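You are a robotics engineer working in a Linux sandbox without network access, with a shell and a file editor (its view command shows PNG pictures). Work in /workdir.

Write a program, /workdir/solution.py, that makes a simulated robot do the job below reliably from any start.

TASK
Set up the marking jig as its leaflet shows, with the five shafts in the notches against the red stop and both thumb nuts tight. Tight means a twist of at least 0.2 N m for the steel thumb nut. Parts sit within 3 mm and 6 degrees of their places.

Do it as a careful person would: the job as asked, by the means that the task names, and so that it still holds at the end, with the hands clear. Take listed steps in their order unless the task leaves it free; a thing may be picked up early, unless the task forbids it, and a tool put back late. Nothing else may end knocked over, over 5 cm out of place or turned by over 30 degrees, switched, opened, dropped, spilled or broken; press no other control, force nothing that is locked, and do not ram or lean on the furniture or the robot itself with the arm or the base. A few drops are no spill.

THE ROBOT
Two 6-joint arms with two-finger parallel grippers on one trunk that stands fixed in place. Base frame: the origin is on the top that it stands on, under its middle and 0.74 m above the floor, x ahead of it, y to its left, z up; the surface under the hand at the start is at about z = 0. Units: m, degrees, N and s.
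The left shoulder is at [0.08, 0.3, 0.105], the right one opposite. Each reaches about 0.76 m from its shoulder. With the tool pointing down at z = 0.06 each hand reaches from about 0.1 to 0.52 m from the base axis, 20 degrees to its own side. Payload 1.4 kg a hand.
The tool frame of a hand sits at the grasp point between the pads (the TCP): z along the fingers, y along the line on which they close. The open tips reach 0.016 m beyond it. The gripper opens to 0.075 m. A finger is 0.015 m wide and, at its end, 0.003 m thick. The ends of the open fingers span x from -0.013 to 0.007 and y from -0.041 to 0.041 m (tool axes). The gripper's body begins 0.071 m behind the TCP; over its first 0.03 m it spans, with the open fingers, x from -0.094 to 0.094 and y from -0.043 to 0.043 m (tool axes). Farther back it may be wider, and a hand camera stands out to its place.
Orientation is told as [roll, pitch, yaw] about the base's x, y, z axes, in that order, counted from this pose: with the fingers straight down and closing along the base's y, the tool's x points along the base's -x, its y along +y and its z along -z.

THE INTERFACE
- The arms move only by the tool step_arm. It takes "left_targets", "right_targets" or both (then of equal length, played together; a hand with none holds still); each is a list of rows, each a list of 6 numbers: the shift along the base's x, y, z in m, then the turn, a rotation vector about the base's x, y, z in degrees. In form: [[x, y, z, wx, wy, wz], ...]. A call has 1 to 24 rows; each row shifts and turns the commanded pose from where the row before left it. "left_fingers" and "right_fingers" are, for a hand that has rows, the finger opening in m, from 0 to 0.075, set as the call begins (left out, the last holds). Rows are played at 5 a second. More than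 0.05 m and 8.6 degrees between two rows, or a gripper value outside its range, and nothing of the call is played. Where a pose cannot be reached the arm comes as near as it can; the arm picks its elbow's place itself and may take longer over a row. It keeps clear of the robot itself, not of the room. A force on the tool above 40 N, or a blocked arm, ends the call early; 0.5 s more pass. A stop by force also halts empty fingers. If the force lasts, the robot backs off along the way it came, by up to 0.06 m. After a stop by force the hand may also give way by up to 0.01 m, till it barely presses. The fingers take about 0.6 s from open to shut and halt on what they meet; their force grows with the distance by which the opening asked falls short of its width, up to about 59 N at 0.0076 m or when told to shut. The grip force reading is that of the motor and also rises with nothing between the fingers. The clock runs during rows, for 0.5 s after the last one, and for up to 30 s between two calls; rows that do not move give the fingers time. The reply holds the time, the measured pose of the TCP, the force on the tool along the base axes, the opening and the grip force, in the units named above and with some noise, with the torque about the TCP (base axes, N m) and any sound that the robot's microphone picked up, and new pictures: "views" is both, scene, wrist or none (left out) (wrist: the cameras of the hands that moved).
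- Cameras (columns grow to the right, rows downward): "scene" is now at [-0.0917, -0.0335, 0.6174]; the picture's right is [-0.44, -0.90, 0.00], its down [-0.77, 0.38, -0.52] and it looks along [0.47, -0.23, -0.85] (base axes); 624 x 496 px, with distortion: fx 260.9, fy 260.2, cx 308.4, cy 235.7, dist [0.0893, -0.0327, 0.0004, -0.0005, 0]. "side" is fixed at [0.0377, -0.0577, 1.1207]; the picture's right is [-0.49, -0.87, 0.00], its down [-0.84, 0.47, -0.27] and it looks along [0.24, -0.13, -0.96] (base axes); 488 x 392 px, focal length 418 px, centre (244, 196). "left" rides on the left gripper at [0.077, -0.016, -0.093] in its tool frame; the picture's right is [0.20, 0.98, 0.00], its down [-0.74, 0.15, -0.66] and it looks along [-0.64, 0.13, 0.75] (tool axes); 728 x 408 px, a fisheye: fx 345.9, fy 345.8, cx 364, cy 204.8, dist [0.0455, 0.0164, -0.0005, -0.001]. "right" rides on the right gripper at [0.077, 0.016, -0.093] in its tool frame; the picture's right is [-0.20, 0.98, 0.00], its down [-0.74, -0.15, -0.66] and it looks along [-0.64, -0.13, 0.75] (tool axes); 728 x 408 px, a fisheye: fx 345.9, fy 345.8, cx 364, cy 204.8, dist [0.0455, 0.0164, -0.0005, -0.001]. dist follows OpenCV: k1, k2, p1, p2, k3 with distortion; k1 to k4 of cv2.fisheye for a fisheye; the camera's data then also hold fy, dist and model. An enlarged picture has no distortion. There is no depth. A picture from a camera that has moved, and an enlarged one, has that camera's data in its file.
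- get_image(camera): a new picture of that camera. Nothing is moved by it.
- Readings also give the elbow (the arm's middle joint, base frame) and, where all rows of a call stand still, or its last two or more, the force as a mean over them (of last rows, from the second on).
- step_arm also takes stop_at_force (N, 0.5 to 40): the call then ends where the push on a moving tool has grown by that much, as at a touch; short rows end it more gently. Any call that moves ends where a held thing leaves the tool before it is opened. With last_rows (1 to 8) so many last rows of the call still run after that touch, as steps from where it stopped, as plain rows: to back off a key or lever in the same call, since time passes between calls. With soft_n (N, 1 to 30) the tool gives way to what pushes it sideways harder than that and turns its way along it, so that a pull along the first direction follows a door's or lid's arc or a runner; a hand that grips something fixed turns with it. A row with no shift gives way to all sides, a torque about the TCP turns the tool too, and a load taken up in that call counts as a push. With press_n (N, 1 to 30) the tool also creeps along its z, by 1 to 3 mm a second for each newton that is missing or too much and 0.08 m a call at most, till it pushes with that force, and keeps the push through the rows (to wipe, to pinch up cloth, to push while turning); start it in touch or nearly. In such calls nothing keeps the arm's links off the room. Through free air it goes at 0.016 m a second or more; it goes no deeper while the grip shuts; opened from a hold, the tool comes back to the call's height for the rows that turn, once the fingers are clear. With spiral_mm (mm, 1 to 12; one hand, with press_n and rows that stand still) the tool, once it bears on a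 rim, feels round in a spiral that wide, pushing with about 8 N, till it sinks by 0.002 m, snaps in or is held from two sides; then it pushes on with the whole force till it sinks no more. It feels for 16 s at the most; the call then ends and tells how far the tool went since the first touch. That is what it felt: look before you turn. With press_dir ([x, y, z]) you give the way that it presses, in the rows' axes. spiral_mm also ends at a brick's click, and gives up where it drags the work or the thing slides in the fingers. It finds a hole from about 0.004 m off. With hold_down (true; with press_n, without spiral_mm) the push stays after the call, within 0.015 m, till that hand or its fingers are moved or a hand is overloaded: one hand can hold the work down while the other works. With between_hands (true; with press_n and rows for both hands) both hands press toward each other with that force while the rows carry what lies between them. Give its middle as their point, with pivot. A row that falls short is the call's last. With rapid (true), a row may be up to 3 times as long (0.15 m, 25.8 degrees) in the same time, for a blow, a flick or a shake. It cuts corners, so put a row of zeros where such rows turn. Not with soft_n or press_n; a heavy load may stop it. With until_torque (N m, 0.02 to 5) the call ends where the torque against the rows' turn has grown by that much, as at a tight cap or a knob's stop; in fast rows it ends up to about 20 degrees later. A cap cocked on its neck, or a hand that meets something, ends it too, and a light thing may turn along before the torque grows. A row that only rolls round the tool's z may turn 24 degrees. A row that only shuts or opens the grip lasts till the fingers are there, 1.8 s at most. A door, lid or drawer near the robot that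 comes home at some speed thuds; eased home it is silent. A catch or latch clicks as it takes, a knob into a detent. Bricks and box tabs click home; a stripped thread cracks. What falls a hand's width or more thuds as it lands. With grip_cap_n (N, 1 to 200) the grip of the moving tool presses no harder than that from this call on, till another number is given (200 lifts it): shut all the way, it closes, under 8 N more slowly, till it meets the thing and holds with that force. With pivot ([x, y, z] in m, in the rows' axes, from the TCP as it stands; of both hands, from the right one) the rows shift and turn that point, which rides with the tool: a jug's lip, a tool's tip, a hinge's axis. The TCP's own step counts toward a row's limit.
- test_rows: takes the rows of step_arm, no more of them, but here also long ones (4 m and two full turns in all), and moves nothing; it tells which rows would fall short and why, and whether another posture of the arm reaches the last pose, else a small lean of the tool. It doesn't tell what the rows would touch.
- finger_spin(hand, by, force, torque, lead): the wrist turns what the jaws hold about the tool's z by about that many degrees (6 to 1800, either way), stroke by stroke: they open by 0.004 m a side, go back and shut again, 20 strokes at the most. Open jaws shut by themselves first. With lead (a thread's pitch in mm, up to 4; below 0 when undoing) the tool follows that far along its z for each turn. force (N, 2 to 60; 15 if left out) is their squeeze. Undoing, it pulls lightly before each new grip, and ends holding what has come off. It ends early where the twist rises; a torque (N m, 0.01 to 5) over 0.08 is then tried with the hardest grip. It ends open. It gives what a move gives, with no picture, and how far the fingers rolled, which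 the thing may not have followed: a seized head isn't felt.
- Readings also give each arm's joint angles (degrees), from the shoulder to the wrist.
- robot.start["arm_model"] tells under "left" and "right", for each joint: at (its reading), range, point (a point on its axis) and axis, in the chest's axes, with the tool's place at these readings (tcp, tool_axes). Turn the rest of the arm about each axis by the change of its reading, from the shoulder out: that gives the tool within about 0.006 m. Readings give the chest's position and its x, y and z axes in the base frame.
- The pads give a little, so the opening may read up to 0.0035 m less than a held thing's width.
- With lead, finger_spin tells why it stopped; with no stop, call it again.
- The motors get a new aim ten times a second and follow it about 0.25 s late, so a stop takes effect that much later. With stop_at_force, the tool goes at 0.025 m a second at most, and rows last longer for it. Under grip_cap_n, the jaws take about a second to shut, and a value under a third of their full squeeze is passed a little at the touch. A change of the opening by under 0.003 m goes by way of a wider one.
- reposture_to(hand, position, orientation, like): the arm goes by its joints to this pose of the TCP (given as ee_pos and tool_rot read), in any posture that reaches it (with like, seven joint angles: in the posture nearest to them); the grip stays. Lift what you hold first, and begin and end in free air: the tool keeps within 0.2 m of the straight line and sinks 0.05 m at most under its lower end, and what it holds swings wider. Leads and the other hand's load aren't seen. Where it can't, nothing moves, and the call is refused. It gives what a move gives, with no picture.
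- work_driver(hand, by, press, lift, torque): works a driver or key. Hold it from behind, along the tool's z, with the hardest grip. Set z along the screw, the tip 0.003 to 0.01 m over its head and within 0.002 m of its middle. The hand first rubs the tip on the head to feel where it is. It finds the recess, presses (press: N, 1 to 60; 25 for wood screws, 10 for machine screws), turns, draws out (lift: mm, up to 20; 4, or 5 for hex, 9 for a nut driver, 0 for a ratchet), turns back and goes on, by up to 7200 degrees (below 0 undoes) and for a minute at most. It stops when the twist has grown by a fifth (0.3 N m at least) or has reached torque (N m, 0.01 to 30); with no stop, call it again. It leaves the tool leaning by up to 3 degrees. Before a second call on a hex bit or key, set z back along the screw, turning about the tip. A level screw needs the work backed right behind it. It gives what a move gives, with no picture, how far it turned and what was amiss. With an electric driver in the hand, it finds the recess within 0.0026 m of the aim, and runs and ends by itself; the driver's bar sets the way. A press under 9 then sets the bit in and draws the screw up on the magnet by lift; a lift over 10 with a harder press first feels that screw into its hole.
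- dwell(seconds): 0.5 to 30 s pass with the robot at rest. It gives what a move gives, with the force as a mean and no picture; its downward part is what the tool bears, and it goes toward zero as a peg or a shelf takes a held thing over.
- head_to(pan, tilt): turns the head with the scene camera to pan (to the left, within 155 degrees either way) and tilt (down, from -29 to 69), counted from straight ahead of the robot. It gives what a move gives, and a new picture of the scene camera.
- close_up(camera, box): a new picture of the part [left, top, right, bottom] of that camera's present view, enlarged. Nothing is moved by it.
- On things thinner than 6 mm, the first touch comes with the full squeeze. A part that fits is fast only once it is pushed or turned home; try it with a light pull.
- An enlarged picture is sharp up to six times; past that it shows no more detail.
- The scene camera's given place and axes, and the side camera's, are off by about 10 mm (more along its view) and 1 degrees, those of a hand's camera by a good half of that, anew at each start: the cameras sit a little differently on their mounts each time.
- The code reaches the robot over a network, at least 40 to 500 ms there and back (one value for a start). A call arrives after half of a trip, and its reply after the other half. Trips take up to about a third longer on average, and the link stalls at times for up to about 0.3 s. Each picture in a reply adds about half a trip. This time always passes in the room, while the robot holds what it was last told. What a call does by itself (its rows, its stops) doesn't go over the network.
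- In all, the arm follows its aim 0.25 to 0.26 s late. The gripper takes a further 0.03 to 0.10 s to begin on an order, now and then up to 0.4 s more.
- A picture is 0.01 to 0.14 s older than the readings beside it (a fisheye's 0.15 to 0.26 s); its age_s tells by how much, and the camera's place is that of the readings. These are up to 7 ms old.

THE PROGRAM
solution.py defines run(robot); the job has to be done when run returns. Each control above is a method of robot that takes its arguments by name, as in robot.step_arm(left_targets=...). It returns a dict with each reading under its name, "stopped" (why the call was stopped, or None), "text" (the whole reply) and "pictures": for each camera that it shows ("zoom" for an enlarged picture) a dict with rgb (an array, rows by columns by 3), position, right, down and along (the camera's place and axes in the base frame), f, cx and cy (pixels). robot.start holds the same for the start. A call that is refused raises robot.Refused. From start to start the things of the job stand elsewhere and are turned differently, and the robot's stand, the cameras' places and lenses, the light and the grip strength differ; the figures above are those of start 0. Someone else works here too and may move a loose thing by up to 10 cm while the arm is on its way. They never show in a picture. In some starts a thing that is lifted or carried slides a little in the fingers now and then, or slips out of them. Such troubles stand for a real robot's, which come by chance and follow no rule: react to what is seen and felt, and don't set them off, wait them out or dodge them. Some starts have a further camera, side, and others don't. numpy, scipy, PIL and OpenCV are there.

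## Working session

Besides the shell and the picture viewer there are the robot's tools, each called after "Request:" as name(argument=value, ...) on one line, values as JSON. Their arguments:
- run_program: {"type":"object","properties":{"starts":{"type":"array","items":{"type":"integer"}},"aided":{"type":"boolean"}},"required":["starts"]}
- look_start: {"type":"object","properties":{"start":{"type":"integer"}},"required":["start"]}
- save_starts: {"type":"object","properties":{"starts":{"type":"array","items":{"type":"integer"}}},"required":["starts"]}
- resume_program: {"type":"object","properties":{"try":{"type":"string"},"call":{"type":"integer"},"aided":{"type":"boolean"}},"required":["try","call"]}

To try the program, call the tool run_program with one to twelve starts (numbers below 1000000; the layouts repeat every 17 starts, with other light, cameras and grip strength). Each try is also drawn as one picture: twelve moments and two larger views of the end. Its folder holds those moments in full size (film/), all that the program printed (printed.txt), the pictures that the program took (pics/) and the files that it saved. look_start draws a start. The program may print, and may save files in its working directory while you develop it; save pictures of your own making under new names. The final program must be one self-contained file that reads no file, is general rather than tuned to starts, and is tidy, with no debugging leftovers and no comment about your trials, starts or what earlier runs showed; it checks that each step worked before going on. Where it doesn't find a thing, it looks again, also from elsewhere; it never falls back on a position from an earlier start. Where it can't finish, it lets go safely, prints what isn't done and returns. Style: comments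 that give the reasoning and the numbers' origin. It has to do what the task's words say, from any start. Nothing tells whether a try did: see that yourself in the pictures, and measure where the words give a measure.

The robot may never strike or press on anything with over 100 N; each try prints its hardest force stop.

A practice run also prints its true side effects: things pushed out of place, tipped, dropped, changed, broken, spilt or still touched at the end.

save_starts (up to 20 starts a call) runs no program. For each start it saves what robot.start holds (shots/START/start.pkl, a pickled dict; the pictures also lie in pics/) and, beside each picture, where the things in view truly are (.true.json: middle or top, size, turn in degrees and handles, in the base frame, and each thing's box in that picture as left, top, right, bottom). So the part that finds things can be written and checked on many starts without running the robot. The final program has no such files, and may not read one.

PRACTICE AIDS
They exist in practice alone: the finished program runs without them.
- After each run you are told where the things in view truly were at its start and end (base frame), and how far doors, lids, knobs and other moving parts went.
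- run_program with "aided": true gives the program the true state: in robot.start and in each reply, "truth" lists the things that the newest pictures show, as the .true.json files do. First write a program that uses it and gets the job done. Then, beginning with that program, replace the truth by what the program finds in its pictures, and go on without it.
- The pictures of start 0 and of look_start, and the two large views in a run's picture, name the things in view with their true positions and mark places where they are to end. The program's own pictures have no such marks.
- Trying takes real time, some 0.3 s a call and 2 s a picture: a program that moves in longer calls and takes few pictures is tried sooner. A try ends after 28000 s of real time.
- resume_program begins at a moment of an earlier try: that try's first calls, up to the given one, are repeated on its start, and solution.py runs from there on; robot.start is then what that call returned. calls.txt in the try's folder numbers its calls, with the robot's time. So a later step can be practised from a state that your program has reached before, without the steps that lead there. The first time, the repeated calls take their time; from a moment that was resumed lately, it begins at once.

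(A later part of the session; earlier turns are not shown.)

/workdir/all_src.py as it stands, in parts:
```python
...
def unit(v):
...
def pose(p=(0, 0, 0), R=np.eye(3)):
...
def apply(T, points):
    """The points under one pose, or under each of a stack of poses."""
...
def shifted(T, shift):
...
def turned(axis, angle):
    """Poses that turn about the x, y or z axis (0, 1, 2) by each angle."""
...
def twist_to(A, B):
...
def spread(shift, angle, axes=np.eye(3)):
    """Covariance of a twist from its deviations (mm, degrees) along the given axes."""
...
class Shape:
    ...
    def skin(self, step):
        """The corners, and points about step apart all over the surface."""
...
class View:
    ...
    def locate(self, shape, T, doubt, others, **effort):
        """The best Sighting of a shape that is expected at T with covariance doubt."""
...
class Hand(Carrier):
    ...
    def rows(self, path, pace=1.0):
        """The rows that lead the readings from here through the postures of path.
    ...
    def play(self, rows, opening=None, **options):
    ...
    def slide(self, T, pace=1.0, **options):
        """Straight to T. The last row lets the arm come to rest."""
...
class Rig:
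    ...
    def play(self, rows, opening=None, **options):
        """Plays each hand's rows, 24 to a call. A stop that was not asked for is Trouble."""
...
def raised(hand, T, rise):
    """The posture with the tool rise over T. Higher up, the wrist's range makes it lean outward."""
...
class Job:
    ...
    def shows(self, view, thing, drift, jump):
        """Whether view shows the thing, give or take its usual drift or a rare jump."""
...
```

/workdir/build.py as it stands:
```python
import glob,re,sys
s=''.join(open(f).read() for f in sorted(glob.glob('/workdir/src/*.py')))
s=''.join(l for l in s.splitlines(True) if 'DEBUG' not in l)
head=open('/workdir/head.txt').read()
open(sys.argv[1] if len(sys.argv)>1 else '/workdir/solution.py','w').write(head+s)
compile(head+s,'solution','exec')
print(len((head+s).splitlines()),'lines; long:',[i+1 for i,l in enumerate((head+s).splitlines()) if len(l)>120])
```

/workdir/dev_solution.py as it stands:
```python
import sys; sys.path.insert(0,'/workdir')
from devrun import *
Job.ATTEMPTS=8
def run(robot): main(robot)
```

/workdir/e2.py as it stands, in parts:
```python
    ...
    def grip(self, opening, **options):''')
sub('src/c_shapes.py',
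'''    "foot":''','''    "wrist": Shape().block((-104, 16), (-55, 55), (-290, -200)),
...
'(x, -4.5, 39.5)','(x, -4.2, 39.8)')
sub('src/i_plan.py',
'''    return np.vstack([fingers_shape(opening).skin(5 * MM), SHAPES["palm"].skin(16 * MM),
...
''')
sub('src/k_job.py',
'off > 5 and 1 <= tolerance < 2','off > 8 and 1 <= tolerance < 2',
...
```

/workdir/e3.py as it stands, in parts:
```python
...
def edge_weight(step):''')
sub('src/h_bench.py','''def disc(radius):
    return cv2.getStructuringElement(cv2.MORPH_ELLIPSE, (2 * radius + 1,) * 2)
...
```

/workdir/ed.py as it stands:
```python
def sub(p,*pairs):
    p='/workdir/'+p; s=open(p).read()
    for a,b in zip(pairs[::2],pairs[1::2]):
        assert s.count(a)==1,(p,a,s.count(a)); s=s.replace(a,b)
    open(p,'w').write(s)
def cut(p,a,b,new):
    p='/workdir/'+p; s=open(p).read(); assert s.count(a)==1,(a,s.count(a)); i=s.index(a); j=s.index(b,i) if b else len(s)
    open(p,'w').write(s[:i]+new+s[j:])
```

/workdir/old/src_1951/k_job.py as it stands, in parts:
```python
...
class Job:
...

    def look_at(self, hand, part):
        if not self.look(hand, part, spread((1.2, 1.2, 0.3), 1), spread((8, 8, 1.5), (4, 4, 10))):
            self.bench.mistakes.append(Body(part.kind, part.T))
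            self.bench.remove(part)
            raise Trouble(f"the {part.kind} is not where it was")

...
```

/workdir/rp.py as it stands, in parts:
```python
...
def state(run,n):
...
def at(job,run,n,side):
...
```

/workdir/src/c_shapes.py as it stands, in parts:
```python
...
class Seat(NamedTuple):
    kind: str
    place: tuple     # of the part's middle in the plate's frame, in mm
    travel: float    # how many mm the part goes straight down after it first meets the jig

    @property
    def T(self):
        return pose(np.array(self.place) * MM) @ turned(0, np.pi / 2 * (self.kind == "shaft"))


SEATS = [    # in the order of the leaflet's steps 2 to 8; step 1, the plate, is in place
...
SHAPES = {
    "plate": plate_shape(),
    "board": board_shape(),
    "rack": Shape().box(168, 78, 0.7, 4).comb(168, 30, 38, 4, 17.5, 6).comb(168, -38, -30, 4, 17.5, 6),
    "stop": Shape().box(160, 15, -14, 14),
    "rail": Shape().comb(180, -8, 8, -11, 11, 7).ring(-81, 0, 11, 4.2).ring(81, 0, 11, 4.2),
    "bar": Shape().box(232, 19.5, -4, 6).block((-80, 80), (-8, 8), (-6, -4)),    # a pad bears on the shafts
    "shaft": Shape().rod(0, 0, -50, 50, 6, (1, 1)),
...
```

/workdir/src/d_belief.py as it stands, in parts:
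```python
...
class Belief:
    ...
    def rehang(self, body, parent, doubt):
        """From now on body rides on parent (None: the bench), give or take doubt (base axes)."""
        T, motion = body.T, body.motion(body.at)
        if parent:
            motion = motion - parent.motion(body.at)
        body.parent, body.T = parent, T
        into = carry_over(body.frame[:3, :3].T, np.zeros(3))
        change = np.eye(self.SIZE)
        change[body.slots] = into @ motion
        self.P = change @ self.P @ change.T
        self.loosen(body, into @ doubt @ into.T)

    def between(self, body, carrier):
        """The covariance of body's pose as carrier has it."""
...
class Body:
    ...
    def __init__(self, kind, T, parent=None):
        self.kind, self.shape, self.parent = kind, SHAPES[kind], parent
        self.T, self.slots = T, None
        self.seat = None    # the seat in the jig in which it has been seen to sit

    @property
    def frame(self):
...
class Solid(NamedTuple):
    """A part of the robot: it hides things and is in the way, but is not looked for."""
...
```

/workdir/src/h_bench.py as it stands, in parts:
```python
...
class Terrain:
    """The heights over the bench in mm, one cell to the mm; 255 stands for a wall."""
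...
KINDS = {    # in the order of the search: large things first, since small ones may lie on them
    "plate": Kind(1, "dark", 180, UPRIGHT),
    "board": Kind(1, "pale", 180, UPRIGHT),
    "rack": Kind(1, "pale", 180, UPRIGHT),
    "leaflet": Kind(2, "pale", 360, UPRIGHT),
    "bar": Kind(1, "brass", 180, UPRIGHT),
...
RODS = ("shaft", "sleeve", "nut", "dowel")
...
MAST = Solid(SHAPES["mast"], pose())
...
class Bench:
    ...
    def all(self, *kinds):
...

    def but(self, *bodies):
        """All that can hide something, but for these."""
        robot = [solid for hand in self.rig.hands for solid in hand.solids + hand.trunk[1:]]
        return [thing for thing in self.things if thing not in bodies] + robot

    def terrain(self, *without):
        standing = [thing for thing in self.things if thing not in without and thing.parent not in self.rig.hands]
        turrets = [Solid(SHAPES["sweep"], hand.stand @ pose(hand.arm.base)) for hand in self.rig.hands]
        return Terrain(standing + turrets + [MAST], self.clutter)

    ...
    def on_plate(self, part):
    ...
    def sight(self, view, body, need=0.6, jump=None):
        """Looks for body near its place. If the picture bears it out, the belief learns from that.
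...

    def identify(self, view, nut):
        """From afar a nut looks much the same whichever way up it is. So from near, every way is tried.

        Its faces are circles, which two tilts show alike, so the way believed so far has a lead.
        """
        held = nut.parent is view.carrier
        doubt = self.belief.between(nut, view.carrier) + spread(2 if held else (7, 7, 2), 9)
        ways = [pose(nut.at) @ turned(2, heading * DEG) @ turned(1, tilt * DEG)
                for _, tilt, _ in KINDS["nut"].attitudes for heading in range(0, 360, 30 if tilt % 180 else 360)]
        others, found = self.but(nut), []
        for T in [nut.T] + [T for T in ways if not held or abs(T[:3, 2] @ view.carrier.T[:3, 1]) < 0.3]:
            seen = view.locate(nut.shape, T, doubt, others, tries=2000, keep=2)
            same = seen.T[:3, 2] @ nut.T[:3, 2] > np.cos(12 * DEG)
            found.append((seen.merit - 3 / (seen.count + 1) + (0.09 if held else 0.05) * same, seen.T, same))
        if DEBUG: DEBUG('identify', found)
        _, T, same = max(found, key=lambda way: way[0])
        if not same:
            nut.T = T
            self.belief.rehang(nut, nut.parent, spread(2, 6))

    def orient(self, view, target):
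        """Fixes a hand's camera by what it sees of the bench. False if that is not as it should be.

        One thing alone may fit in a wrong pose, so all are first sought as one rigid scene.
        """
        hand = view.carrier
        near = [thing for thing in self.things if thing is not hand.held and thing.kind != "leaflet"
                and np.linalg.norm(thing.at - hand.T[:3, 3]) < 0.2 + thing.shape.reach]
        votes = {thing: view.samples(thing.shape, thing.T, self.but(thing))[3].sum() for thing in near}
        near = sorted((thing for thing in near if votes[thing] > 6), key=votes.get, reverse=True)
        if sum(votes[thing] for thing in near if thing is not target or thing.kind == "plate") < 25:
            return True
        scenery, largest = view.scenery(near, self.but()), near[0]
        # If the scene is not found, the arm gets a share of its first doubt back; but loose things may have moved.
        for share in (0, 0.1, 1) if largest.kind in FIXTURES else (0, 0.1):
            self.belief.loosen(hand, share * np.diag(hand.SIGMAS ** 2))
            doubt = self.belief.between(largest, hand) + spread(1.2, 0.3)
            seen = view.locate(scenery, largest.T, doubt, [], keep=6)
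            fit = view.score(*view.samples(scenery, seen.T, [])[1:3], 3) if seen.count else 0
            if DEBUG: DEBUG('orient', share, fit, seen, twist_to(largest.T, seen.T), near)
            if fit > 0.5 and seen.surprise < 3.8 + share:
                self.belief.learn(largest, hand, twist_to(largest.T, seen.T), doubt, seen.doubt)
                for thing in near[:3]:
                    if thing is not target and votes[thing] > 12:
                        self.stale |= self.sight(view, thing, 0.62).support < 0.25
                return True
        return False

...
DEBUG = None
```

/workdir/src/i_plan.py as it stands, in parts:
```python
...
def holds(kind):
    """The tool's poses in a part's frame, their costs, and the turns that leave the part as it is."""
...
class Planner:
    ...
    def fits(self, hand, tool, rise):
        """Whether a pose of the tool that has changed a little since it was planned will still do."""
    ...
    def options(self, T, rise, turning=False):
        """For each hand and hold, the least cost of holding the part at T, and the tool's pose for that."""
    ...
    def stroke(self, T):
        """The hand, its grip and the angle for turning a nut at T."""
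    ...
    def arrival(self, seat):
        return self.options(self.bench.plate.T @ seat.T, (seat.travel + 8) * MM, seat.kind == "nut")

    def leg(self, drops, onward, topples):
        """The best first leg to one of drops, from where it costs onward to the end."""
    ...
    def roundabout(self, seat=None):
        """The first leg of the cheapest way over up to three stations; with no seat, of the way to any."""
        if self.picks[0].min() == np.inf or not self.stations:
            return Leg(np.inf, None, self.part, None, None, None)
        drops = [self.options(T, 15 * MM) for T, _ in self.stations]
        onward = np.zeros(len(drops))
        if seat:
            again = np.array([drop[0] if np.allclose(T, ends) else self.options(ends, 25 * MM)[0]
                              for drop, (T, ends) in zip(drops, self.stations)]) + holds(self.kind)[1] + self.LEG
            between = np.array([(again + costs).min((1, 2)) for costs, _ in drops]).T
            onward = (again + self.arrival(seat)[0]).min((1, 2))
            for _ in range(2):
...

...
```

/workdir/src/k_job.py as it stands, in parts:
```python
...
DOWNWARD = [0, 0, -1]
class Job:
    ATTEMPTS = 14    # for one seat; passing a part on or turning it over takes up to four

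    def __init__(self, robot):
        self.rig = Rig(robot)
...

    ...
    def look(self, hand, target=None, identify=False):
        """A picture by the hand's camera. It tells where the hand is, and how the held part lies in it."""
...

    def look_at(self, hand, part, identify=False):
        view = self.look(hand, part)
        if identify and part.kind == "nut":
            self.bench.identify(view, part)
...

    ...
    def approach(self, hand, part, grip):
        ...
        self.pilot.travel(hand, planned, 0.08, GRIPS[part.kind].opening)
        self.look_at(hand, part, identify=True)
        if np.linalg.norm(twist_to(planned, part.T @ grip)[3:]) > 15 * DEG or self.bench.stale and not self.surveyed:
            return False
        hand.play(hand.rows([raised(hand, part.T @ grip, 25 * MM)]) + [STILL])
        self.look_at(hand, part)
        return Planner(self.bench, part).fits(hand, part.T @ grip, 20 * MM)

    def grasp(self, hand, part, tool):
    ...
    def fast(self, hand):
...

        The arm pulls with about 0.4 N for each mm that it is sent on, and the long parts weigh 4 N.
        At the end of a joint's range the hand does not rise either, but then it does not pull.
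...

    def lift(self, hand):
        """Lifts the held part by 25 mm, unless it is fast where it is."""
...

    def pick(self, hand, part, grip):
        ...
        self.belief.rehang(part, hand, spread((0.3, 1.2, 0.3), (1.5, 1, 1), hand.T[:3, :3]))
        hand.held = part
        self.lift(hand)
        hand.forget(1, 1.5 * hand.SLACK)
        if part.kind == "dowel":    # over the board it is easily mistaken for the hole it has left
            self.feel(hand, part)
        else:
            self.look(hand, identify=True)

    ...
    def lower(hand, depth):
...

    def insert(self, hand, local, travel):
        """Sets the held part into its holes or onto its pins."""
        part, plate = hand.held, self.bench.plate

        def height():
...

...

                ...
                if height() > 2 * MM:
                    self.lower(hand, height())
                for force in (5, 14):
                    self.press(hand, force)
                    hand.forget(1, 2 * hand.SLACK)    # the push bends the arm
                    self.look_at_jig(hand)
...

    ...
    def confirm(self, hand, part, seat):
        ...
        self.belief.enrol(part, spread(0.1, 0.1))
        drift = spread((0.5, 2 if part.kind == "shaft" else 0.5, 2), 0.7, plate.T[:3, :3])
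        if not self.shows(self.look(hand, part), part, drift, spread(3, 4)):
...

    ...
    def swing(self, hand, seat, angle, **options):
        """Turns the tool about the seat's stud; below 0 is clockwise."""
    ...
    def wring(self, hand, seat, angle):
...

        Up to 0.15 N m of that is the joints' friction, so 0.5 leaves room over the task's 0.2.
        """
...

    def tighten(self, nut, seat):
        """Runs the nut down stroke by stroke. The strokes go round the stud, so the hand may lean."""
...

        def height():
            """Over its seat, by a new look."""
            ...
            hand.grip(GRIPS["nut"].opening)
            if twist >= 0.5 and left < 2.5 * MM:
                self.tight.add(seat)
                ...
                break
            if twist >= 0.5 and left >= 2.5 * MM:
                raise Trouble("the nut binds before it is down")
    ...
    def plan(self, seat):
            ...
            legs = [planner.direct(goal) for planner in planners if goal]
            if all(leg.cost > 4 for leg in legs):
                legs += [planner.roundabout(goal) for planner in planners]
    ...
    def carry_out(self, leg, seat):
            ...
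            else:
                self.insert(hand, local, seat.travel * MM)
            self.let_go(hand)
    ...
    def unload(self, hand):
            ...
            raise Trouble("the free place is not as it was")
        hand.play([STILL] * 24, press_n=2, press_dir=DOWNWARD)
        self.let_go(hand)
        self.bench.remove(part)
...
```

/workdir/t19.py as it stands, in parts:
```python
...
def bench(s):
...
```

View /workdir/v/m1.png

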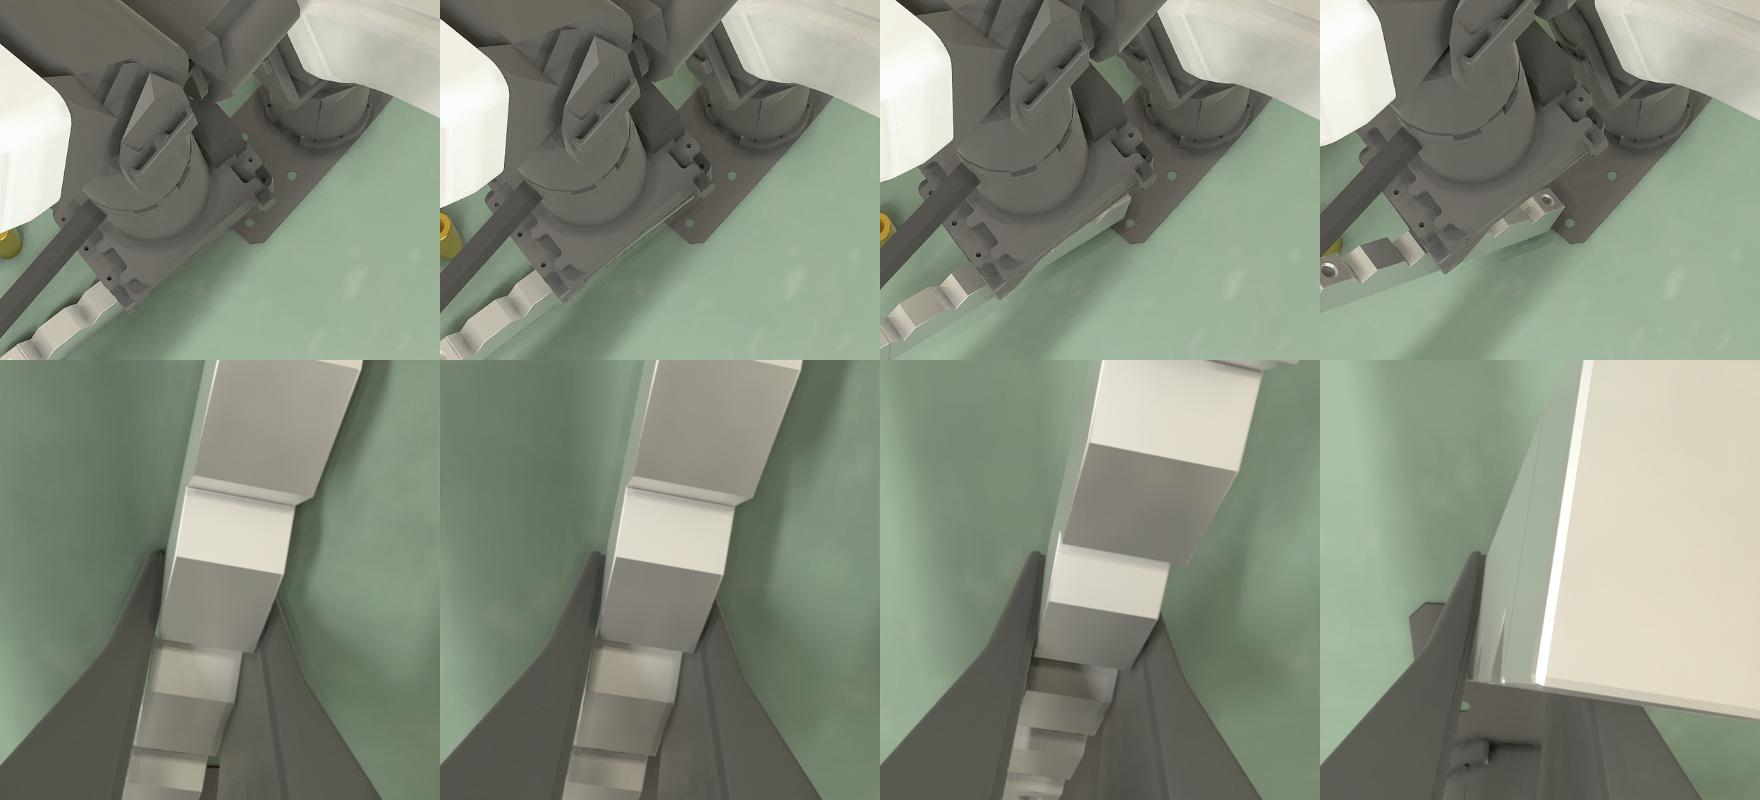

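```bash
cd /workdir; cp dev_solution.py solution.py; python3 - <<'EOF'
from ed import *
# bar model
sub('src/c_shapes.py','Shape().box(232, 19.5, -4, 6).block','Shape().box(232, 20.1, -4, 5.5).block')
# verdicts
sub('src/d_belief.py','''        self.seat = None    # the seat in the jig in which it has been seen to sit
''','''        self.seat = None      # the seat in the jig in which it has been seen to sit
        self.verdicts = []    # for each look since it came to lie here, how well each way of lying fitted
''','''        if parent:
            motion = motion - parent.motion(body.at)
''','''        if parent:
            motion = motion - parent.motion(body.at)
        if parent is not body.parent:
            body.verdicts = []
''')
cut('src/h_bench.py','    def identify(self, view, nut):','    def orient(','''    def identify(self, view, nut):
        """From afar a nut looks much the same whichever way up it is. So from near, every way is tried.

        Its faces are circles, which two tilts show alike. But the wrong tilt changes with the
        view, so the last three looks have their say too. Most nuts lie flat.
        """
        def same(A, B):
            return A[:3, 2] @ B[:3, 2] > np.cos(12 * DEG)

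        def standing(way):
            merit, T = way
            past = [max([-0.15] + [lead for lead, other in look if same(T, other)]) for look in nut.verdicts[-3:]]
            prior = 0.09 * same(T, nut.T) if held else 0.03 * same(T, nut.T) + 0.03 * (abs(T[2, 2]) > 0.97)
            return merit + sum(past) + prior

        held = nut.parent is view.carrier
        doubt = self.belief.between(nut, view.carrier) + spread(2 if held else (7, 7, 2), 9)
        ways = [pose(nut.at) @ turned(2, heading * DEG) @ turned(1, tilt * DEG)
                for _, tilt, _ in KINDS["nut"].attitudes for heading in range(0, 360, 30 if tilt % 180 else 360)]
        others, found = self.but(nut), []
        for T in [nut.T] + [T for T in ways if not held or abs(T[:3, 2] @ view.carrier.T[:3, 1]) < 0.3]:
            seen = view.locate(nut.shape, T, doubt, others, tries=2000, keep=2)
            found.append((seen.merit - 3 / (seen.count + 1), seen.T))
        if DEBUG: DEBUG('identify', [(standing(way), way[1], way[0]) for way in found])
        best, top = max(found, key=standing)[1], max(merit for merit, _ in found)
        nut.verdicts.append([(merit - top, T) for merit, T in found])
        if not same(best, nut.T):
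            nut.T = best
            self.belief.rehang(nut, nut.parent, spread(2, 6))

''')
sub('src/h_bench.py','''    def but(self, *bodies):''','''    @property
    def turrets(self):
        return [Solid(SHAPES["sweep"], hand.stand @ pose(hand.arm.base)) for hand in self.rig.hands]

    def but(self, *bodies):''','''        turrets = [Solid(SHAPES["sweep"], hand.stand @ pose(hand.arm.base)) for hand in self.rig.hands]
        return Terrain(standing + turrets + [MAST], self.clutter)''','''        return Terrain(standing + self.turrets + [MAST], self.clutter)''')
# planner
sub('src/i_plan.py','''        return self.options(self.bench.plate.T @ seat.T, (seat.travel + 8) * MM, seat.kind == "nut")
''','''        """As options, at the seat. Fitting is finer work than taking, so what is awkward there counts more.

        If need be, a sleeve is let go some mm early and slides down the rest of its stud.
        """
        costs, tools = np.inf, 0
        for early in (0, 15, 30) if seat.kind == "sleeve" else (0,):
            T = shifted(self.bench.plate.T @ seat.T, early * MM * Z)
            rates, poses = self.options(T, (seat.travel + 8 - early) * MM, seat.kind == "nut")
            rates = 1.5 * rates + early / 7
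            costs, tools = np.minimum(rates, costs), np.where((rates <= costs)[..., None, None], poses, tools)
        return costs, tools
''','''        drops = [self.options(T, 15 * MM) for T, _ in self.stations]
        onward = np.zeros(len(drops))
        if seat:
            again = np.array([drop[0] if np.allclose(T, ends) else self.options(ends, 25 * MM)[0]
                              for drop, (T, ends) in zip(drops, self.stations)]) + holds(self.kind)[1] + self.LEG
''','''        drops = [self.options(T, 15 * MM) for T, _ in self.stations]
        onward = np.zeros(len(drops))
        if seat:    # what topples may roll, so that costs a little more
            again = np.array([drop[0] if np.allclose(T, ends) else self.options(ends, 25 * MM)[0] + 0.5
                              for drop, (T, ends) in zip(drops, self.stations)]) + holds(self.kind)[1] + self.LEG
''')
# job
cut('src/k_job.py','''        self.look_at(hand, part, identify=True)
        if np.linalg.norm(twist_to(planned''','''        return Planner(self.bench, part).fits(hand, part.T @ grip, 20''','''        for near in (False, True):
            if near:
                hand.play(hand.rows([raised(hand, part.T @ grip, 25 * MM)]) + [STILL])
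            self.look_at(hand, part)
            changed = np.linalg.norm(twist_to(planned, part.T @ grip)[3:]) > 15 * DEG
            if changed or not near and self.bench.stale and not self.surveyed:
                return False
''')
sub('src/k_job.py','''    def look_at(self, hand, part, identify=False):
        view = self.look(hand, part)
        if identify and part.kind == "nut":''','''    def look_at(self, hand, part):
        view = self.look(hand, part)
        if part.kind == "nut":''','''        self.look_at(hand, part, identify=True)

    # -- fitting''','''        self.look_at(hand, part)

    # -- fitting''')
cut('src/k_job.py','''        The arm pulls with about 0.4 N''','''    def lift(''','''        The arm pulls with about 0.4 N for each mm that it is sent on, half that when the hand leans, and
        the long parts weigh 4 N. At the end of a joint's range it does not rise either, but does not pull.
        """
        start, sent = hand.T[2, 3], 0
        for pull in (20 * MM if hand.held.kind in RODS else 30 * MM, 15 * MM):
            pulls, sent = self.lower(hand, -pull)[hand.name + "_ft_force"][2] < -4, sent + pull
            if hand.T[2, 3] - start > 3.5 * MM:
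                return False
            if pulls:
                break
        self.lower(hand, sent - 4 * MM)
        return pulls

''')
sub('src/k_job.py','''        hand.held = part
        self.lift(hand)
''','''        hand.held = part
        for turret in self.bench.turrets:    # what rises within 8 cm of its axis is caught, so it is drawn out first
            out = min((apply(part.T, part.shape.skin(6 * MM)) - turret.T[:3, 3]) * [1, 1, 0], key=np.linalg.norm)
            if np.linalg.norm(out) < 90 * MM and not self.bench.on_plate(part):
                hand.slide(shifted(hand.T, 100 * MM * unit(out) - out + 10 * MM * Z), 0.25)
        self.lift(hand)
''','''    def insert(self, hand, local, travel):
        """Sets the held part into its holes or onto its pins."""
        part, plate = hand.held, self.bench.plate
''','''    def insert(self, hand, local, seat):
        """Sets the held part into its holes or onto its pins, as far down as local."""
        part, plate = hand.held, self.bench.plate
        early = local[2, 3] - seat.T[2, 3]
        travel = seat.travel * MM - early
''','''                    self.lower(hand, height())
                for force in (5, 14):''','''                    self.lower(hand, height())
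                if early > 5 * MM:
                    return
                for force in (5, 14):''','self.insert(hand, local, seat.travel * MM)','self.insert(hand, local, seat)',
'''        drift = spread((0.5, 2 if part.kind == "shaft" else 0.5, 2), 0.7''','''        drift = spread((0.7, 2 if part.kind == "shaft" else 0.7, 2), 0.7''',
'''            if all(leg.cost > 4 for leg in legs):''','''            if all(leg.cost > Planner.LEG + 0.8 for leg in legs):''',
'''        hand.play([STILL] * 24, press_n=2, press_dir=DOWNWARD)
''','''        # A long part may hang askew. The pads bear 0.4 N m, so 8 N on its end turn it flat.
        hand.play([STILL] * 24, press_n=2 if part.kind in RODS else 8, press_dir=DOWNWARD)
''')
cut('src/k_job.py','''        Up to 0.15 N m of that''','''    def tighten(''','''        Up to 0.15 N m of that is the joints' friction, so TWIST leaves room over the task's 0.2. The pads
        slip round a tight nut at about as much, and would creep off it in a longer stroke.
        """
        twists = [0]
        while np.mean(twists[-2:]) < self.TWIST and 6 * DEG * len(twists) <= min(angle, 45 * DEG):
            twists.append(self.swing(hand, seat, -6 * DEG)[hand.name + "_ft_torque"][2])
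        return np.mean(twists[-2:])

''')
sub('src/k_job.py','if twist >= 0.5 and left < 2.5','if twist >= self.TWIST and left < 2.5','if twist >= 0.5 and left >= 2.5','if twist >= self.TWIST and left >= 2.5',
'''takes up to four
''','''takes up to four
    TWIST = 0.42     # N m
''')
EOF
sed -i 's/f.{m:.2f}@{np.degrees(np.arccos(T\[2,2\].clip(-1,1))):.0f}. for m,T,_ in/f"{m:.2f}({o:.2f})@{np.degrees(np.arccos(T[2,2].clip(-1,1))):.0f}" for m,T,o in/' devrun.py; grep -n identify devrun.py | cut -c1-200
sed -i 's/    job=Q(open(path,.rb.)).load(); job.rig.robot=robot; return job/    job=Q(open(path,"rb")).load(); job.rig.robot=robot\n    for t in job.bench.things: t.__dict__.setdefault("verdicts",[])\n    return job/' rp.py
python3 t46.py 020 | cut -c1-200 | head -40
```

```text
94:    elif what=='identify': log('    identify',' '.join(f"{m:.2f}({o:.2f})@{np.degrees(np.arccos(T[2,2].clip(-1,1))):.0f}" for m,T,o in sorted(a[0],key=lambda x:-x[0])[:7]))
020_start52 free 0.04+-0.03 max0.10 n31 [stop -0.07] 35 25 28 35 52 58; [stop -0.05] 29 34 59 54; [stop -0.27] 33 50 56;
020_start55 free 0.05+-0.04 max0.12 n23 [stop -0.04] 19 38 51 57; [stop -0.09] 35 40 46 37 25 52 68; 26 57 55;
020_start56 free 0.06+-0.03 max0.11 n22 [stop -0.04] 29 42 61; [stop -0.11] 22 51 48 61; [stop -0.16] 32 39 63;
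020_start57 free 0.07+-0.05 max0.27 n23 [stop -0.13] 39 57 66; [stop -0.05] 29 39 48 48 40 36 36 59 76; 45 58;
020_start58 free 0.05+-0.05 max0.19 n24 [stop -0.08] 22 33 48 55; [stop -0.10] 29 44 47 48 38 45 68; [stop -0.09] 48 51 35 27 56 66;
020_start61 free 0.06+-0.04 max0.16 n24 [stop -0.13] 33 30 20 36 48 62; [stop -0.06] 32 32 32 51 54; 44 41 32 31 54 59;
020_start62 free 0.03+-0.03 max0.09 n23 [stop -0.03] 30 33 38 38 26 51 68; [stop 0.00] 27 39 43 28 28 46 59; 23 19 45 48 46 22 34 -9 -5 1; 35 26 27 40 50 20 26 31 0; [stop -0.07] 44 42 23 47 53;
020_start63 free 0.06+-0.06 max0.31 n24 [stop -0.16] 21 39 51 65; [stop -0.14] 32 47 57; [stop -0.23] 38 30 36 60 71;
020_start64 free 0.05+-0.06 max0.27 n24 [stop -0.11] 32 28 34 56 63; [stop -0.09] 23 37 47 69; [stop -0.08] 61 51;
020_start65 free 0.05+-0.05 max0.18 n12 [stop -0.16] 29 64 53;
```

```bash
cd /workdir; ls runs | tr '\n' ' '; nproc; for r in 020_start52 020_start55 020_start56 020_start57 020_start58 020_start59 020_start60 020_start61 020_start62 020_start63 020_start64 020_start65; do echo $r; done | OMP_NUM_THREADS=1 xargs -P 4 -n 1 python3 t30.py > o1.txt 2>&1; cat o1.txt | sed 's/ | /|/g'
```

```text
002_start1 003_start0 004_start0 004_start18 004_start2 004_start3 005_start0 005_start1 005_start10 005_start11 005_start2 005_start3 005_start4 005_start5 005_start6 005_start7 005_start8 005_start9 006_start12 006_start13 006_start14 006_start15 006_start16 007_start0 007_start7 008_start0 009_start0 010_start0 011_start0 011_start12 011_start7 012_start0 012_start12 012_start4 012_start7 013_start0 014_start0 015_start0 015_start1 015_start10 015_start11 015_start2 015_start3 015_start4 015_start5 015_start6 015_start7 015_start8 015_start9 016_start4 017_start4 018_start35 018_start36 018_start37 018_start38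 019_start1 020_start52 020_start55 020_start56 020_start57 020_start58 020_start59 020_start60 020_start61 020_start62 020_start63 020_start64 020_start65 021_start57 022_start57 023_start61 2
020_start56 dowel: r0.3(8,8)|dowel: r1.0(23,22)|stop: r0.2(0,0)|rail: r0.5(0,0)|rail: r0.2(0,0)|sleeve: r0.4(8,7)|sleeve: r0.4(8,7)|shaft: r0.3(6,0)|shaft: r0.5(2,0)|shaft: r0.5(1,0)|shaft: r0.3(1,0)|shaft: r2.4(9,8)|bar: r0.8(0,0)|nut: r0.1(1,0) Sr0/180|nut: r2.3(34,23) Sr0/180 23
020_start52 dowel: l1.0(22,22)|dowel: l0.1(7,7)|stop: r0.1(0,0)|rail: r0.5(1,0)|rail: l0.2(8,7)|sleeve: l1.7(30,30)|sleeve: l0.5(8,8)|shaft: l1.2(23,23)|shaft: l0.9(16,15)|shaft: l0.5(9,8)|shaft: l1.2(16,15)|shaft: l4.2(15,0)>90 l0.3(0,0)|bar: l0.8(7,7)|nut: l1.3(29,30) Sl30/90|nut: l0.1(1,0) Sr0/180 29
020_start55 dowel: l0.0(0,0)|dowel: l0.0(0,0)|stop: r0.1(0,0)|rail: r0.4(0,0)|rail: r0.2(0,0)|sleeve: l0.4(8,7)|sleeve: l0.4(8,7)|shaft: l0.3(1,0)|shaft: l0.5(1,0)|shaft: l0.3(1,0)|shaft: l0.7(7,8)|shaft: l5.4(23,22)>90 r0.3(0,0)|bar: l0.4(0,0)|nut: l0.1(7,7) Sl0/180|nut: l1.6(37,22) Sl0/180 35
020_start58 dowel: l0.3(0,0)|dowel: l0.7(15,15)|stop: r0.1(0,0)|rail: r0.4(0,0)|rail: r0.0(0,0)|sleeve: r1.1(0,0)|sleeve: r1.7(30,30)|shaft: r0.4(2,0)|shaft: r0.4(2,0)|shaft: r0.4(2,0)|shaft: r0.5(2,0)|shaft: r0.6(0,0)|bar: r0.0(0,0)|nut: r0.0(1,0) Sr0/180|nut: r0.1(8,7) Sr0/180 21
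020_start57 dowel: l0.4(8,7)|dowel: l1.6(30,30)|stop: r0.1(0,0)|rail: r1.0(0,0)|rail: r3.1(22,23)>0 r0.0(0,0)|sleeve: l0.4(8,7)|sleeve: l2.6(1,0)>0 r0.3(0,0)|shaft: l0.4(2,7)|shaft: r0.7(9,7)|shaft: r0.8(9,8)|shaft: l1.0(14,15)|shaft: r1.3(12,15)|bar: r0.1(0,0)|nut: l0.1(7,8) Sr0/180|nut: r0.2(10,7) Sr0/180 60
020_start59 dowel: r0.0(0,0)|dowel: r0.2(0,0)|stop: r0.1(0,0)|rail: r0.3(0,0)|rail: r0.3(7,8)|sleeve: r0.6(8,8)|sleeve: r3.7(7,8)|shaft: r0.7(1,0)|shaft: r0.7(1,0)|shaft: r0.7(3,0)|shaft: r0.7(2,0)|shaft: r0.5(2,0)|bar: r0.6(7,8)|nut: r0.0(0,0) Sr0/180|nut: r0.4(2,0) Sr8/60 48
020_start60 dowel: l0.0(0,0)|dowel: l0.0(0,0)|stop: r0.1(1,0)|rail: r0.3(0,0)|rail: r0.0(0,0)|sleeve: l0.4(0,0)|sleeve: r0.5(8,7)|shaft: l0.4(1,0)|shaft: l0.4(1,0)|shaft: l0.4(2,0)|shaft: l0.4(1,0)|shaft: l0.7(0,0)|bar: r0.2(0,0)|nut: l0.0(1,0) Sl0/180|nut: l6.3(37,38)>104 r1.4(35,23) Sr0/180 54
020_start63 dowel: l0.0(0,0)|dowel: l0.0(0,0)|stop: r0.1(0,0)|rail: r0.4(0,0)|rail: r0.4(8,8)|sleeve: l0.4(8,8)|sleeve: l1.0(15,15)|shaft: l0.4(4,0)|shaft: l0.5(1,0)|shaft: l0.5(1,0)|shaft: l0.3(1,0)|shaft: l2.0(16,15)|bar: l0.9(7,7)|nut: l0.0(1,0) Sl0/180|nut: l0.1(7,7) Sr8/180 19
020_start61 dowel: l0.1(7,7)|dowel: l0.5(8,7)|stop: r0.1(0,0)|rail: r0.4(0,0)|rail: l0.1(8,7)|sleeve: l0.4(0,0)|sleeve: r0.3(0,0)|shaft: r0.4(6,0)|shaft: l0.6(1,0)|shaft: r0.6(1,0)|shaft: r0.5(9,7)|shaft: l6.2(16,8)>90 r0.3(0,0)|bar: r0.7(0,0)|nut: l0.0(2,0) Sl0/180|nut: r6.4(37,38)>104 r1.3(36,22) Sr0/180 61
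020_start62 dowel: l0.5(8,7)|dowel: l2.3(29,30)|stop: r0.2(0,1)|rail: r0.4(0,1)|rail: r0.1(0,1)|sleeve: r0.4(0,1)|sleeve: l2.4(8,8)>0 r0.3(0,1)|shaft: r0.3(1,0)|shaft: r0.3(3,0)|shaft: r0.6(1,0)|shaft: r0.6(1,0)|shaft: r0.5(9,7)|bar: r0.2(0,1)|nut: l0.1(6,7) Sr1/180|nut: r0.8(21,22) Sr1/180 51
020_start64 dowel: r0.1(8,7)|dowel: r0.3(7,8)|stop: r0.1(0,0)|rail: r0.4(0,0)|rail: r0.1(0,0)|sleeve: r0.4(1,0)|sleeve: r0.6(1,0)|shaft: r0.3(0,0)|shaft: r0.4(1,0)|shaft: r0.4(4,8)|shaft: r0.4(6,8)|shaft: l2.8(2,0)>90 r0.7(8,8)|bar: r0.2(0,0)|nut: r0.1(1,0) Sr0/180|nut: r0.3(1,0) Sr0/180 23
020_start65 dowel: l0.4(8,8)|dowel: l2.3(30,30)|stop: r0.1(0,0)|rail: r0.4(0,0)|rail: r0.1(0,0)|sleeve: r0.4(8,7)|sleeve: r0.3(0,0)|shaft: r0.4(6,0)|shaft: r0.7(2,0)|shaft: r0.8(9,7)|shaft: r0.6(9,8)|shaft: r1.0(17,15)|bar: nutr0.1(14,3)>18 r0.7(0,0)|nut: r0.1(7,7) Sr0/180|nut: r2.4(25,37) Sr0/180 25
```

```bash
cd /workdir; python3 - <<'EOF'
from ed import *
cut('src/i_plan.py','''        drops = [self.options(T, 15 * MM) for T, _ in self.stations]''','''            between = np.array(''','''        drops, onward = [self.options(T, 15 * MM) for T, _ in self.stations], np.zeros(len(self.stations))
        stays = [np.allclose(T, ends) for T, ends in self.stations]
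        drops = [(costs + 0.5 * (not stay), tools) for (costs, tools), stay in zip(drops, stays)]    # else it may roll
        if seat:
            again = np.array([drop[0] if stay else self.options(ends, 25 * MM)[0] for drop, stay, (_, ends)
                              in zip(drops, stays, self.stations)]) + holds(self.kind)[1] + self.LEG
''')
EOF
grep -E 'LEG|TROUBLE|identify' runs/020_start60/log.txt | cut -c1-150 | tail -32; sed -n 1,30p t29.py | head -5; grep -l identify t*.py
```

```text
[71 136s] LEG stop right cost0.1 last=True from[487 -249 14] tilt7 to[232 51 30] tilt8 grip[-2 -0 5] cpu73
[92 168s] LEG rail right cost0.2 last=True from[341 15 11] tilt1 to[198 50 27] tilt0 grip[-1 -0 8] cpu78
[115 204s] LEG rail right cost0.0 last=True from[110 -132 11] tilt1 to[149 50 27] tilt0 grip[-1 0 7] cpu84
[136 235s] LEG sleeve left cost0.3 last=True from[386 61 15] tilt8 to[172 154 31] tilt7 grip[-2 1 15] cpu89
[161 279s] LEG sleeve right cost0.3 last=True from[459 -60 16] tilt8 to[176 -54 31] tilt7 grip[-1 -2 15] cpu94
[187 322s] LEG shaft left cost0.2 last=True from[269 279 20] tilt2 to[174 114 39] tilt0 grip[0 11 1] cpu99
[213 366s] LEG shaft left cost0.2 last=True from[350 158 6] tilt1 to[174 82 40] tilt0 grip[-11 0 -1] cpu106
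[235 397s] LEG shaft left cost0.2 last=True from[268 343 20] tilt1 to[174 51 39] tilt0 grip[0 11 1] cpu111
[257 431s] LEG shaft left cost0.3 last=True from[272 428 6] tilt0 to[175 19 40] tilt0 grip[-11 -0 -1] cpu117
[278 462s] LEG shaft left cost0.3 last=True from[169 348 6] tilt0 to[175 -13 40] tilt0 grip[-11 -0 -1] cpu121
[302 498s] LEG shaft left cost0.5 last=True from[173 115 40] tilt0 to[173 115 40] tilt0 grip[0 11 1] cpu127
[306 504s] LEG shaft left cost0.5 last=True from[174 83 41] tilt0 to[174 84 40] tilt0 grip[-11 0 -1] cpu128
[310 510s] LEG shaft left cost0.5 last=True from[175 52 40] tilt0 to[175 52 40] tilt0 grip[-0 11 1] cpu130
[314 515s] LEG shaft left cost0.5 last=True from[174 19 40] tilt0 to[175 20 40] tilt0 grip[-11 0 -1] cpu132
[318 521s] LEG shaft right cost0.5 last=True from[176 -12 40] tilt0 to[176 -12 40] tilt0 grip[-11 0 -1] cpu134
[325 537s] LEG bar right cost0.6 last=True from[426 -35 6] tilt1 to[174 52 51] tilt0 grip[-14 0 12] cpu135
[375 600s] LEG nut left cost0.0 last=True from[445 172 9] tilt1 to[171 155 67] tilt0 grip[-0 0 13] cpu152
[378 618s]     identify 0.69@53 0.65@1 0.65@3 0.65@52 0.64@31 0.62@1 0.62@44
[378 618s] LEG nut left cost1.0 last=True from[452 167 8] tilt30 to[171 155 67] tilt23 grip[-3 0 12] cpu156
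[380 624s]     identify 0.70@1 0.70@1 0.70@2 0.69@1 0.67@1 0.66@1 0.66@1
[380 624s] LEG nut left cost0.0 last=True from[448 172 6] tilt1 to[171 155 67] tilt0 grip[-0 0 13] cpu160
[382 631s]     identify 0.75@50 0.73@53 0.71@25 0.70@2 0.69@25 0.69@24 0.69@10
[382 631s] LEG nut left cost1.1 last=True from[451 166 7] tilt12 to[171 155 67] tilt38 grip[-5 1 11] cpu165
[384 638s]     identify 0.69@1 0.69@2 0.69@2 0.69@2 0.68@2 0.68@1 0.68@1
[384 638s] LEG nut left cost0.0 last=True from[448 172 6] tilt2 to[171 155 67] tilt0 grip[0 -0 13] cpu169
[386 644s]     identify 0.72@50 0.70@24 0.68@48 0.68@24 0.68@4 0.67@1 0.67@54
[386 644s] LEG nut left cost1.2 last=True from[451 165 6] tilt28 to[171 155 67] tilt23 grip[-4 -0 14] cpu172
[388 650s]     identify 0.68@1 0.66@1 0.65@1 0.65@1 0.65@0 0.64@1 0.63@0
[388 650s] LEG nut left cost0.0 last=True from[448 172 6] tilt1 to[171 155 67] tilt0 grip[-0 0 13] cpu177
[390 657s]     identify 0.73@50 0.73@47 0.72@25 0.71@2 0.71@2 0.70@24 0.69@25
[390 657s] LEG nut left cost1.1 last=True from[451 166 7] tilt12 to[171 155 67] tilt38 grip[-5 -1 11] cpu181
[392 664s]     identify 0.71@1 0.67@0 0.67@1 0.67@2 0.66@1 0.66@31 0.65@59
from t28 import *
C=[case(d) for d in D]
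def nut(R=13,r=7.5,z=-1.5,b1=5,b0=5,bev=0,hb=0,top=9.5):
    return Shape().rod(0,0,z,top,R,(bev,bev)).rod(0,0,-9.5,z,r,(hb,0)).ring(0,0,top,b1).ring(0,0,-9.5,b0)
def ev(**k):
t26.py
t27.py
```

```bash
cd /workdir; cat > t53.py <<'EOF'
from rp import *
import lib
def dbg(w,*a):
    if w=='identify': print('   ',' '.join(f"{m:.2f}({o:.2f})@{np.degrees(np.arccos(T[2,2].clip(-1,1))):.0f}" for m,T,o in sorted(a[0],key=lambda x:-x[0])[:8]))
lib.DEBUG=dbg
run='020_start60'; job=state(run,375); b=job.bench
nut=min(b.all('nut'),key=lambda n:np.linalg.norm(n.at-[.445,.172,0]))
for n in (378,380,382,384,386,388,390):
    h,v=at(job,run,n,0); b.orient(v,nut); b.identify(v,nut)
    ok=job.shows(v,nut,spread((1.2, 1.2, 0.3), (0.4, 0.4, 1)), spread((8, 8, 1.5), (4, 4, 10)))
    print(n,ok,(nut.at*1e3).round(1),nut.T[:3,2].round(2))
EOF
OMP_NUM_THREADS=1 python3 t53.py; python3 crops.py 280 180 200 200 2.2 4 020_start60:378r,380r,382r,384r,378,380,382,384; grep -E '^\[(378|380) .*look' runs/020_start60/log.txt | cut -c1-200
```

```text
    0.69(0.69)@53 0.68(0.68)@52 0.66(0.60)@1 0.66(0.60)@3 0.63(0.57)@1 0.63(0.63)@31 0.63(0.60)@14 0.63(0.57)@3
378 True [452.5 166.6   7.9] [-0.65  0.45  0.61]
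    0.65(0.71)@1 0.65(0.70)@1 0.65(0.70)@1 0.65(0.70)@2 0.65(0.70)@1 0.63(0.68)@1 0.61(0.67)@1 0.60(0.66)@2
380 True [448.4 171.9   6.4] [-0.    0.01  1.  ]
    0.63(0.65)@2 0.62(0.65)@2 0.62(0.64)@10 0.61(0.76)@50 0.60(0.63)@10 0.57(0.72)@53 0.54(0.69)@47 0.54(0.56)@9
382 True [446.4 171.4   5.9] [-0.    0.01  1.  ]
    0.58(0.72)@1 0.57(0.71)@1 0.55(0.68)@3 0.49(0.62)@2 0.48(0.62)@10 0.42(0.67)@31 0.42(0.64)@58 0.41(0.56)@42
384 True [447.5 172.2   5.9] [-0.    0.01  1.  ]
    0.58(0.63)@2 0.57(0.62)@9 0.57(0.62)@1 0.56(0.61)@1 0.52(0.57)@7 0.46(0.51)@11 0.44(0.74)@50 0.42(0.67)@24
386 True [446.3 171.3   5.8] [-0.    0.01  1.  ]
    0.53(0.69)@1 0.52(0.68)@1 0.49(0.65)@1 0.49(0.65)@0 0.48(0.64)@1 0.48(0.64)@1 0.48(0.64)@1 0.48(0.64)@1
388 True [447.  171.9   5.9] [0.   0.01 1.  ]
    0.60(0.65)@2 0.58(0.63)@2 0.56(0.61)@7 0.54(0.59)@8 0.54(0.59)@5 0.49(0.72)@26 0.46(0.69)@25 0.46(0.69)@24
390 True [446.4 171.2   5.7] [0.   0.01 1.  ]
[378 618s]   look tool[443.3 173.8 99.3] nut@plate[-111.7 276.5 9.0] x[-0.323 -0.514 -0.794] z[-0.462 -0.647 0.607] TRUE[-115.3 270.1 10.0] tilt0
[380 624s]   look tool[446.9 168.3 98.4] nut@plate[-117.0 272.5 7.4] x[0.013 1.000 0.007] z[-0.013 -0.006 1.000] TRUE[-115.3 270.1 10.0] tilt0
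```

View /workdir/v/m1.png

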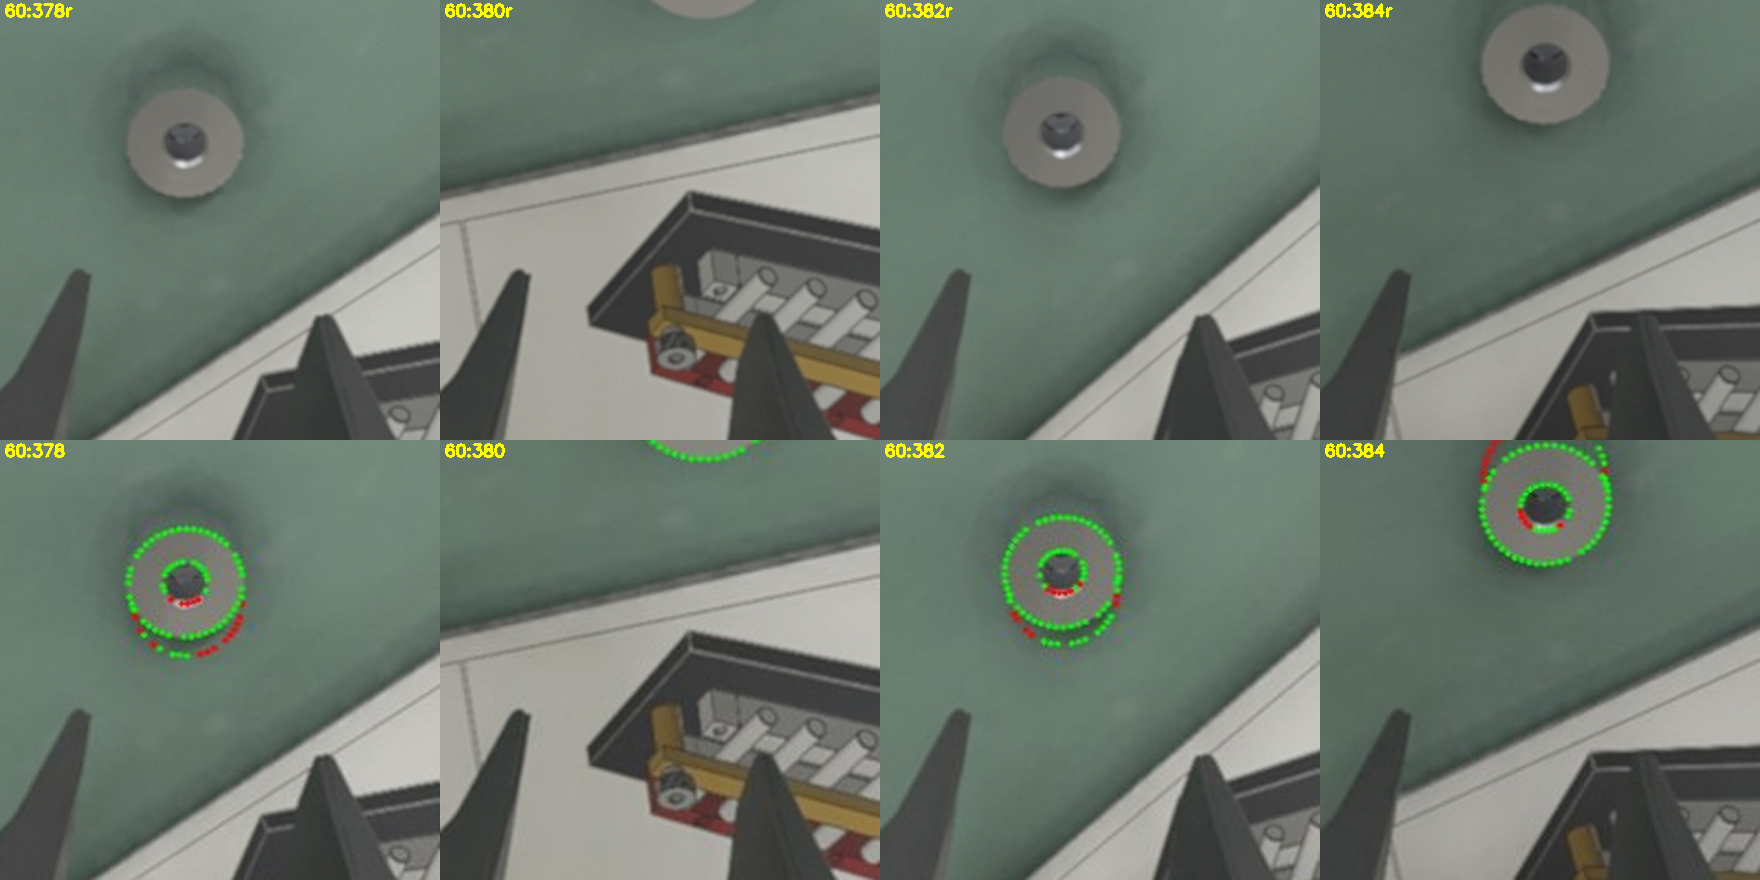

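```bash
cd /workdir; python3 - <<'EOF'
from ed import *
sub('src/h_bench.py','''            nut.T = best
            self.belief.rehang(nut, nut.parent, spread(2, 6))
''','''            sight = best[:3, 3] - view.T[:3, 3]
            ground, lowest = (apply(T, nut.shape.hull)[:, 2].min() for T in (nut.T, best))
            nut.T = best if held else shifted(best, sight * (ground - lowest) / sight[2])
            self.belief.rehang(nut, nut.parent, spread(2 if held else (2, 2, 0.5), 6))
''')
EOF
OMP_NUM_THREADS=1 python3 t53.py | grep -v '^  '; python3 build.py /tmp/built.py; cp dev_solution.py solution.py
```

```text
378 True [451.6 167.4  11. ] [-0.67  0.46  0.58]
380 True [447.6 172.3   8.4] [-0.    0.02  1.  ]
382 True [450.5 166.4  10.1] [-0.53  0.58  0.62]
384 True [447.1 172.3   7.5] [0.02 0.02 1.  ]
386 True [445.7 171.4   7.3] [0.02 0.02 1.  ]
388 True [447.1 172.    7.2] [0.01 0.02 1.  ]
390 True [446.1 171.2   6.9] [0.01 0.02 1.  ]
2354 lines; long: []
```

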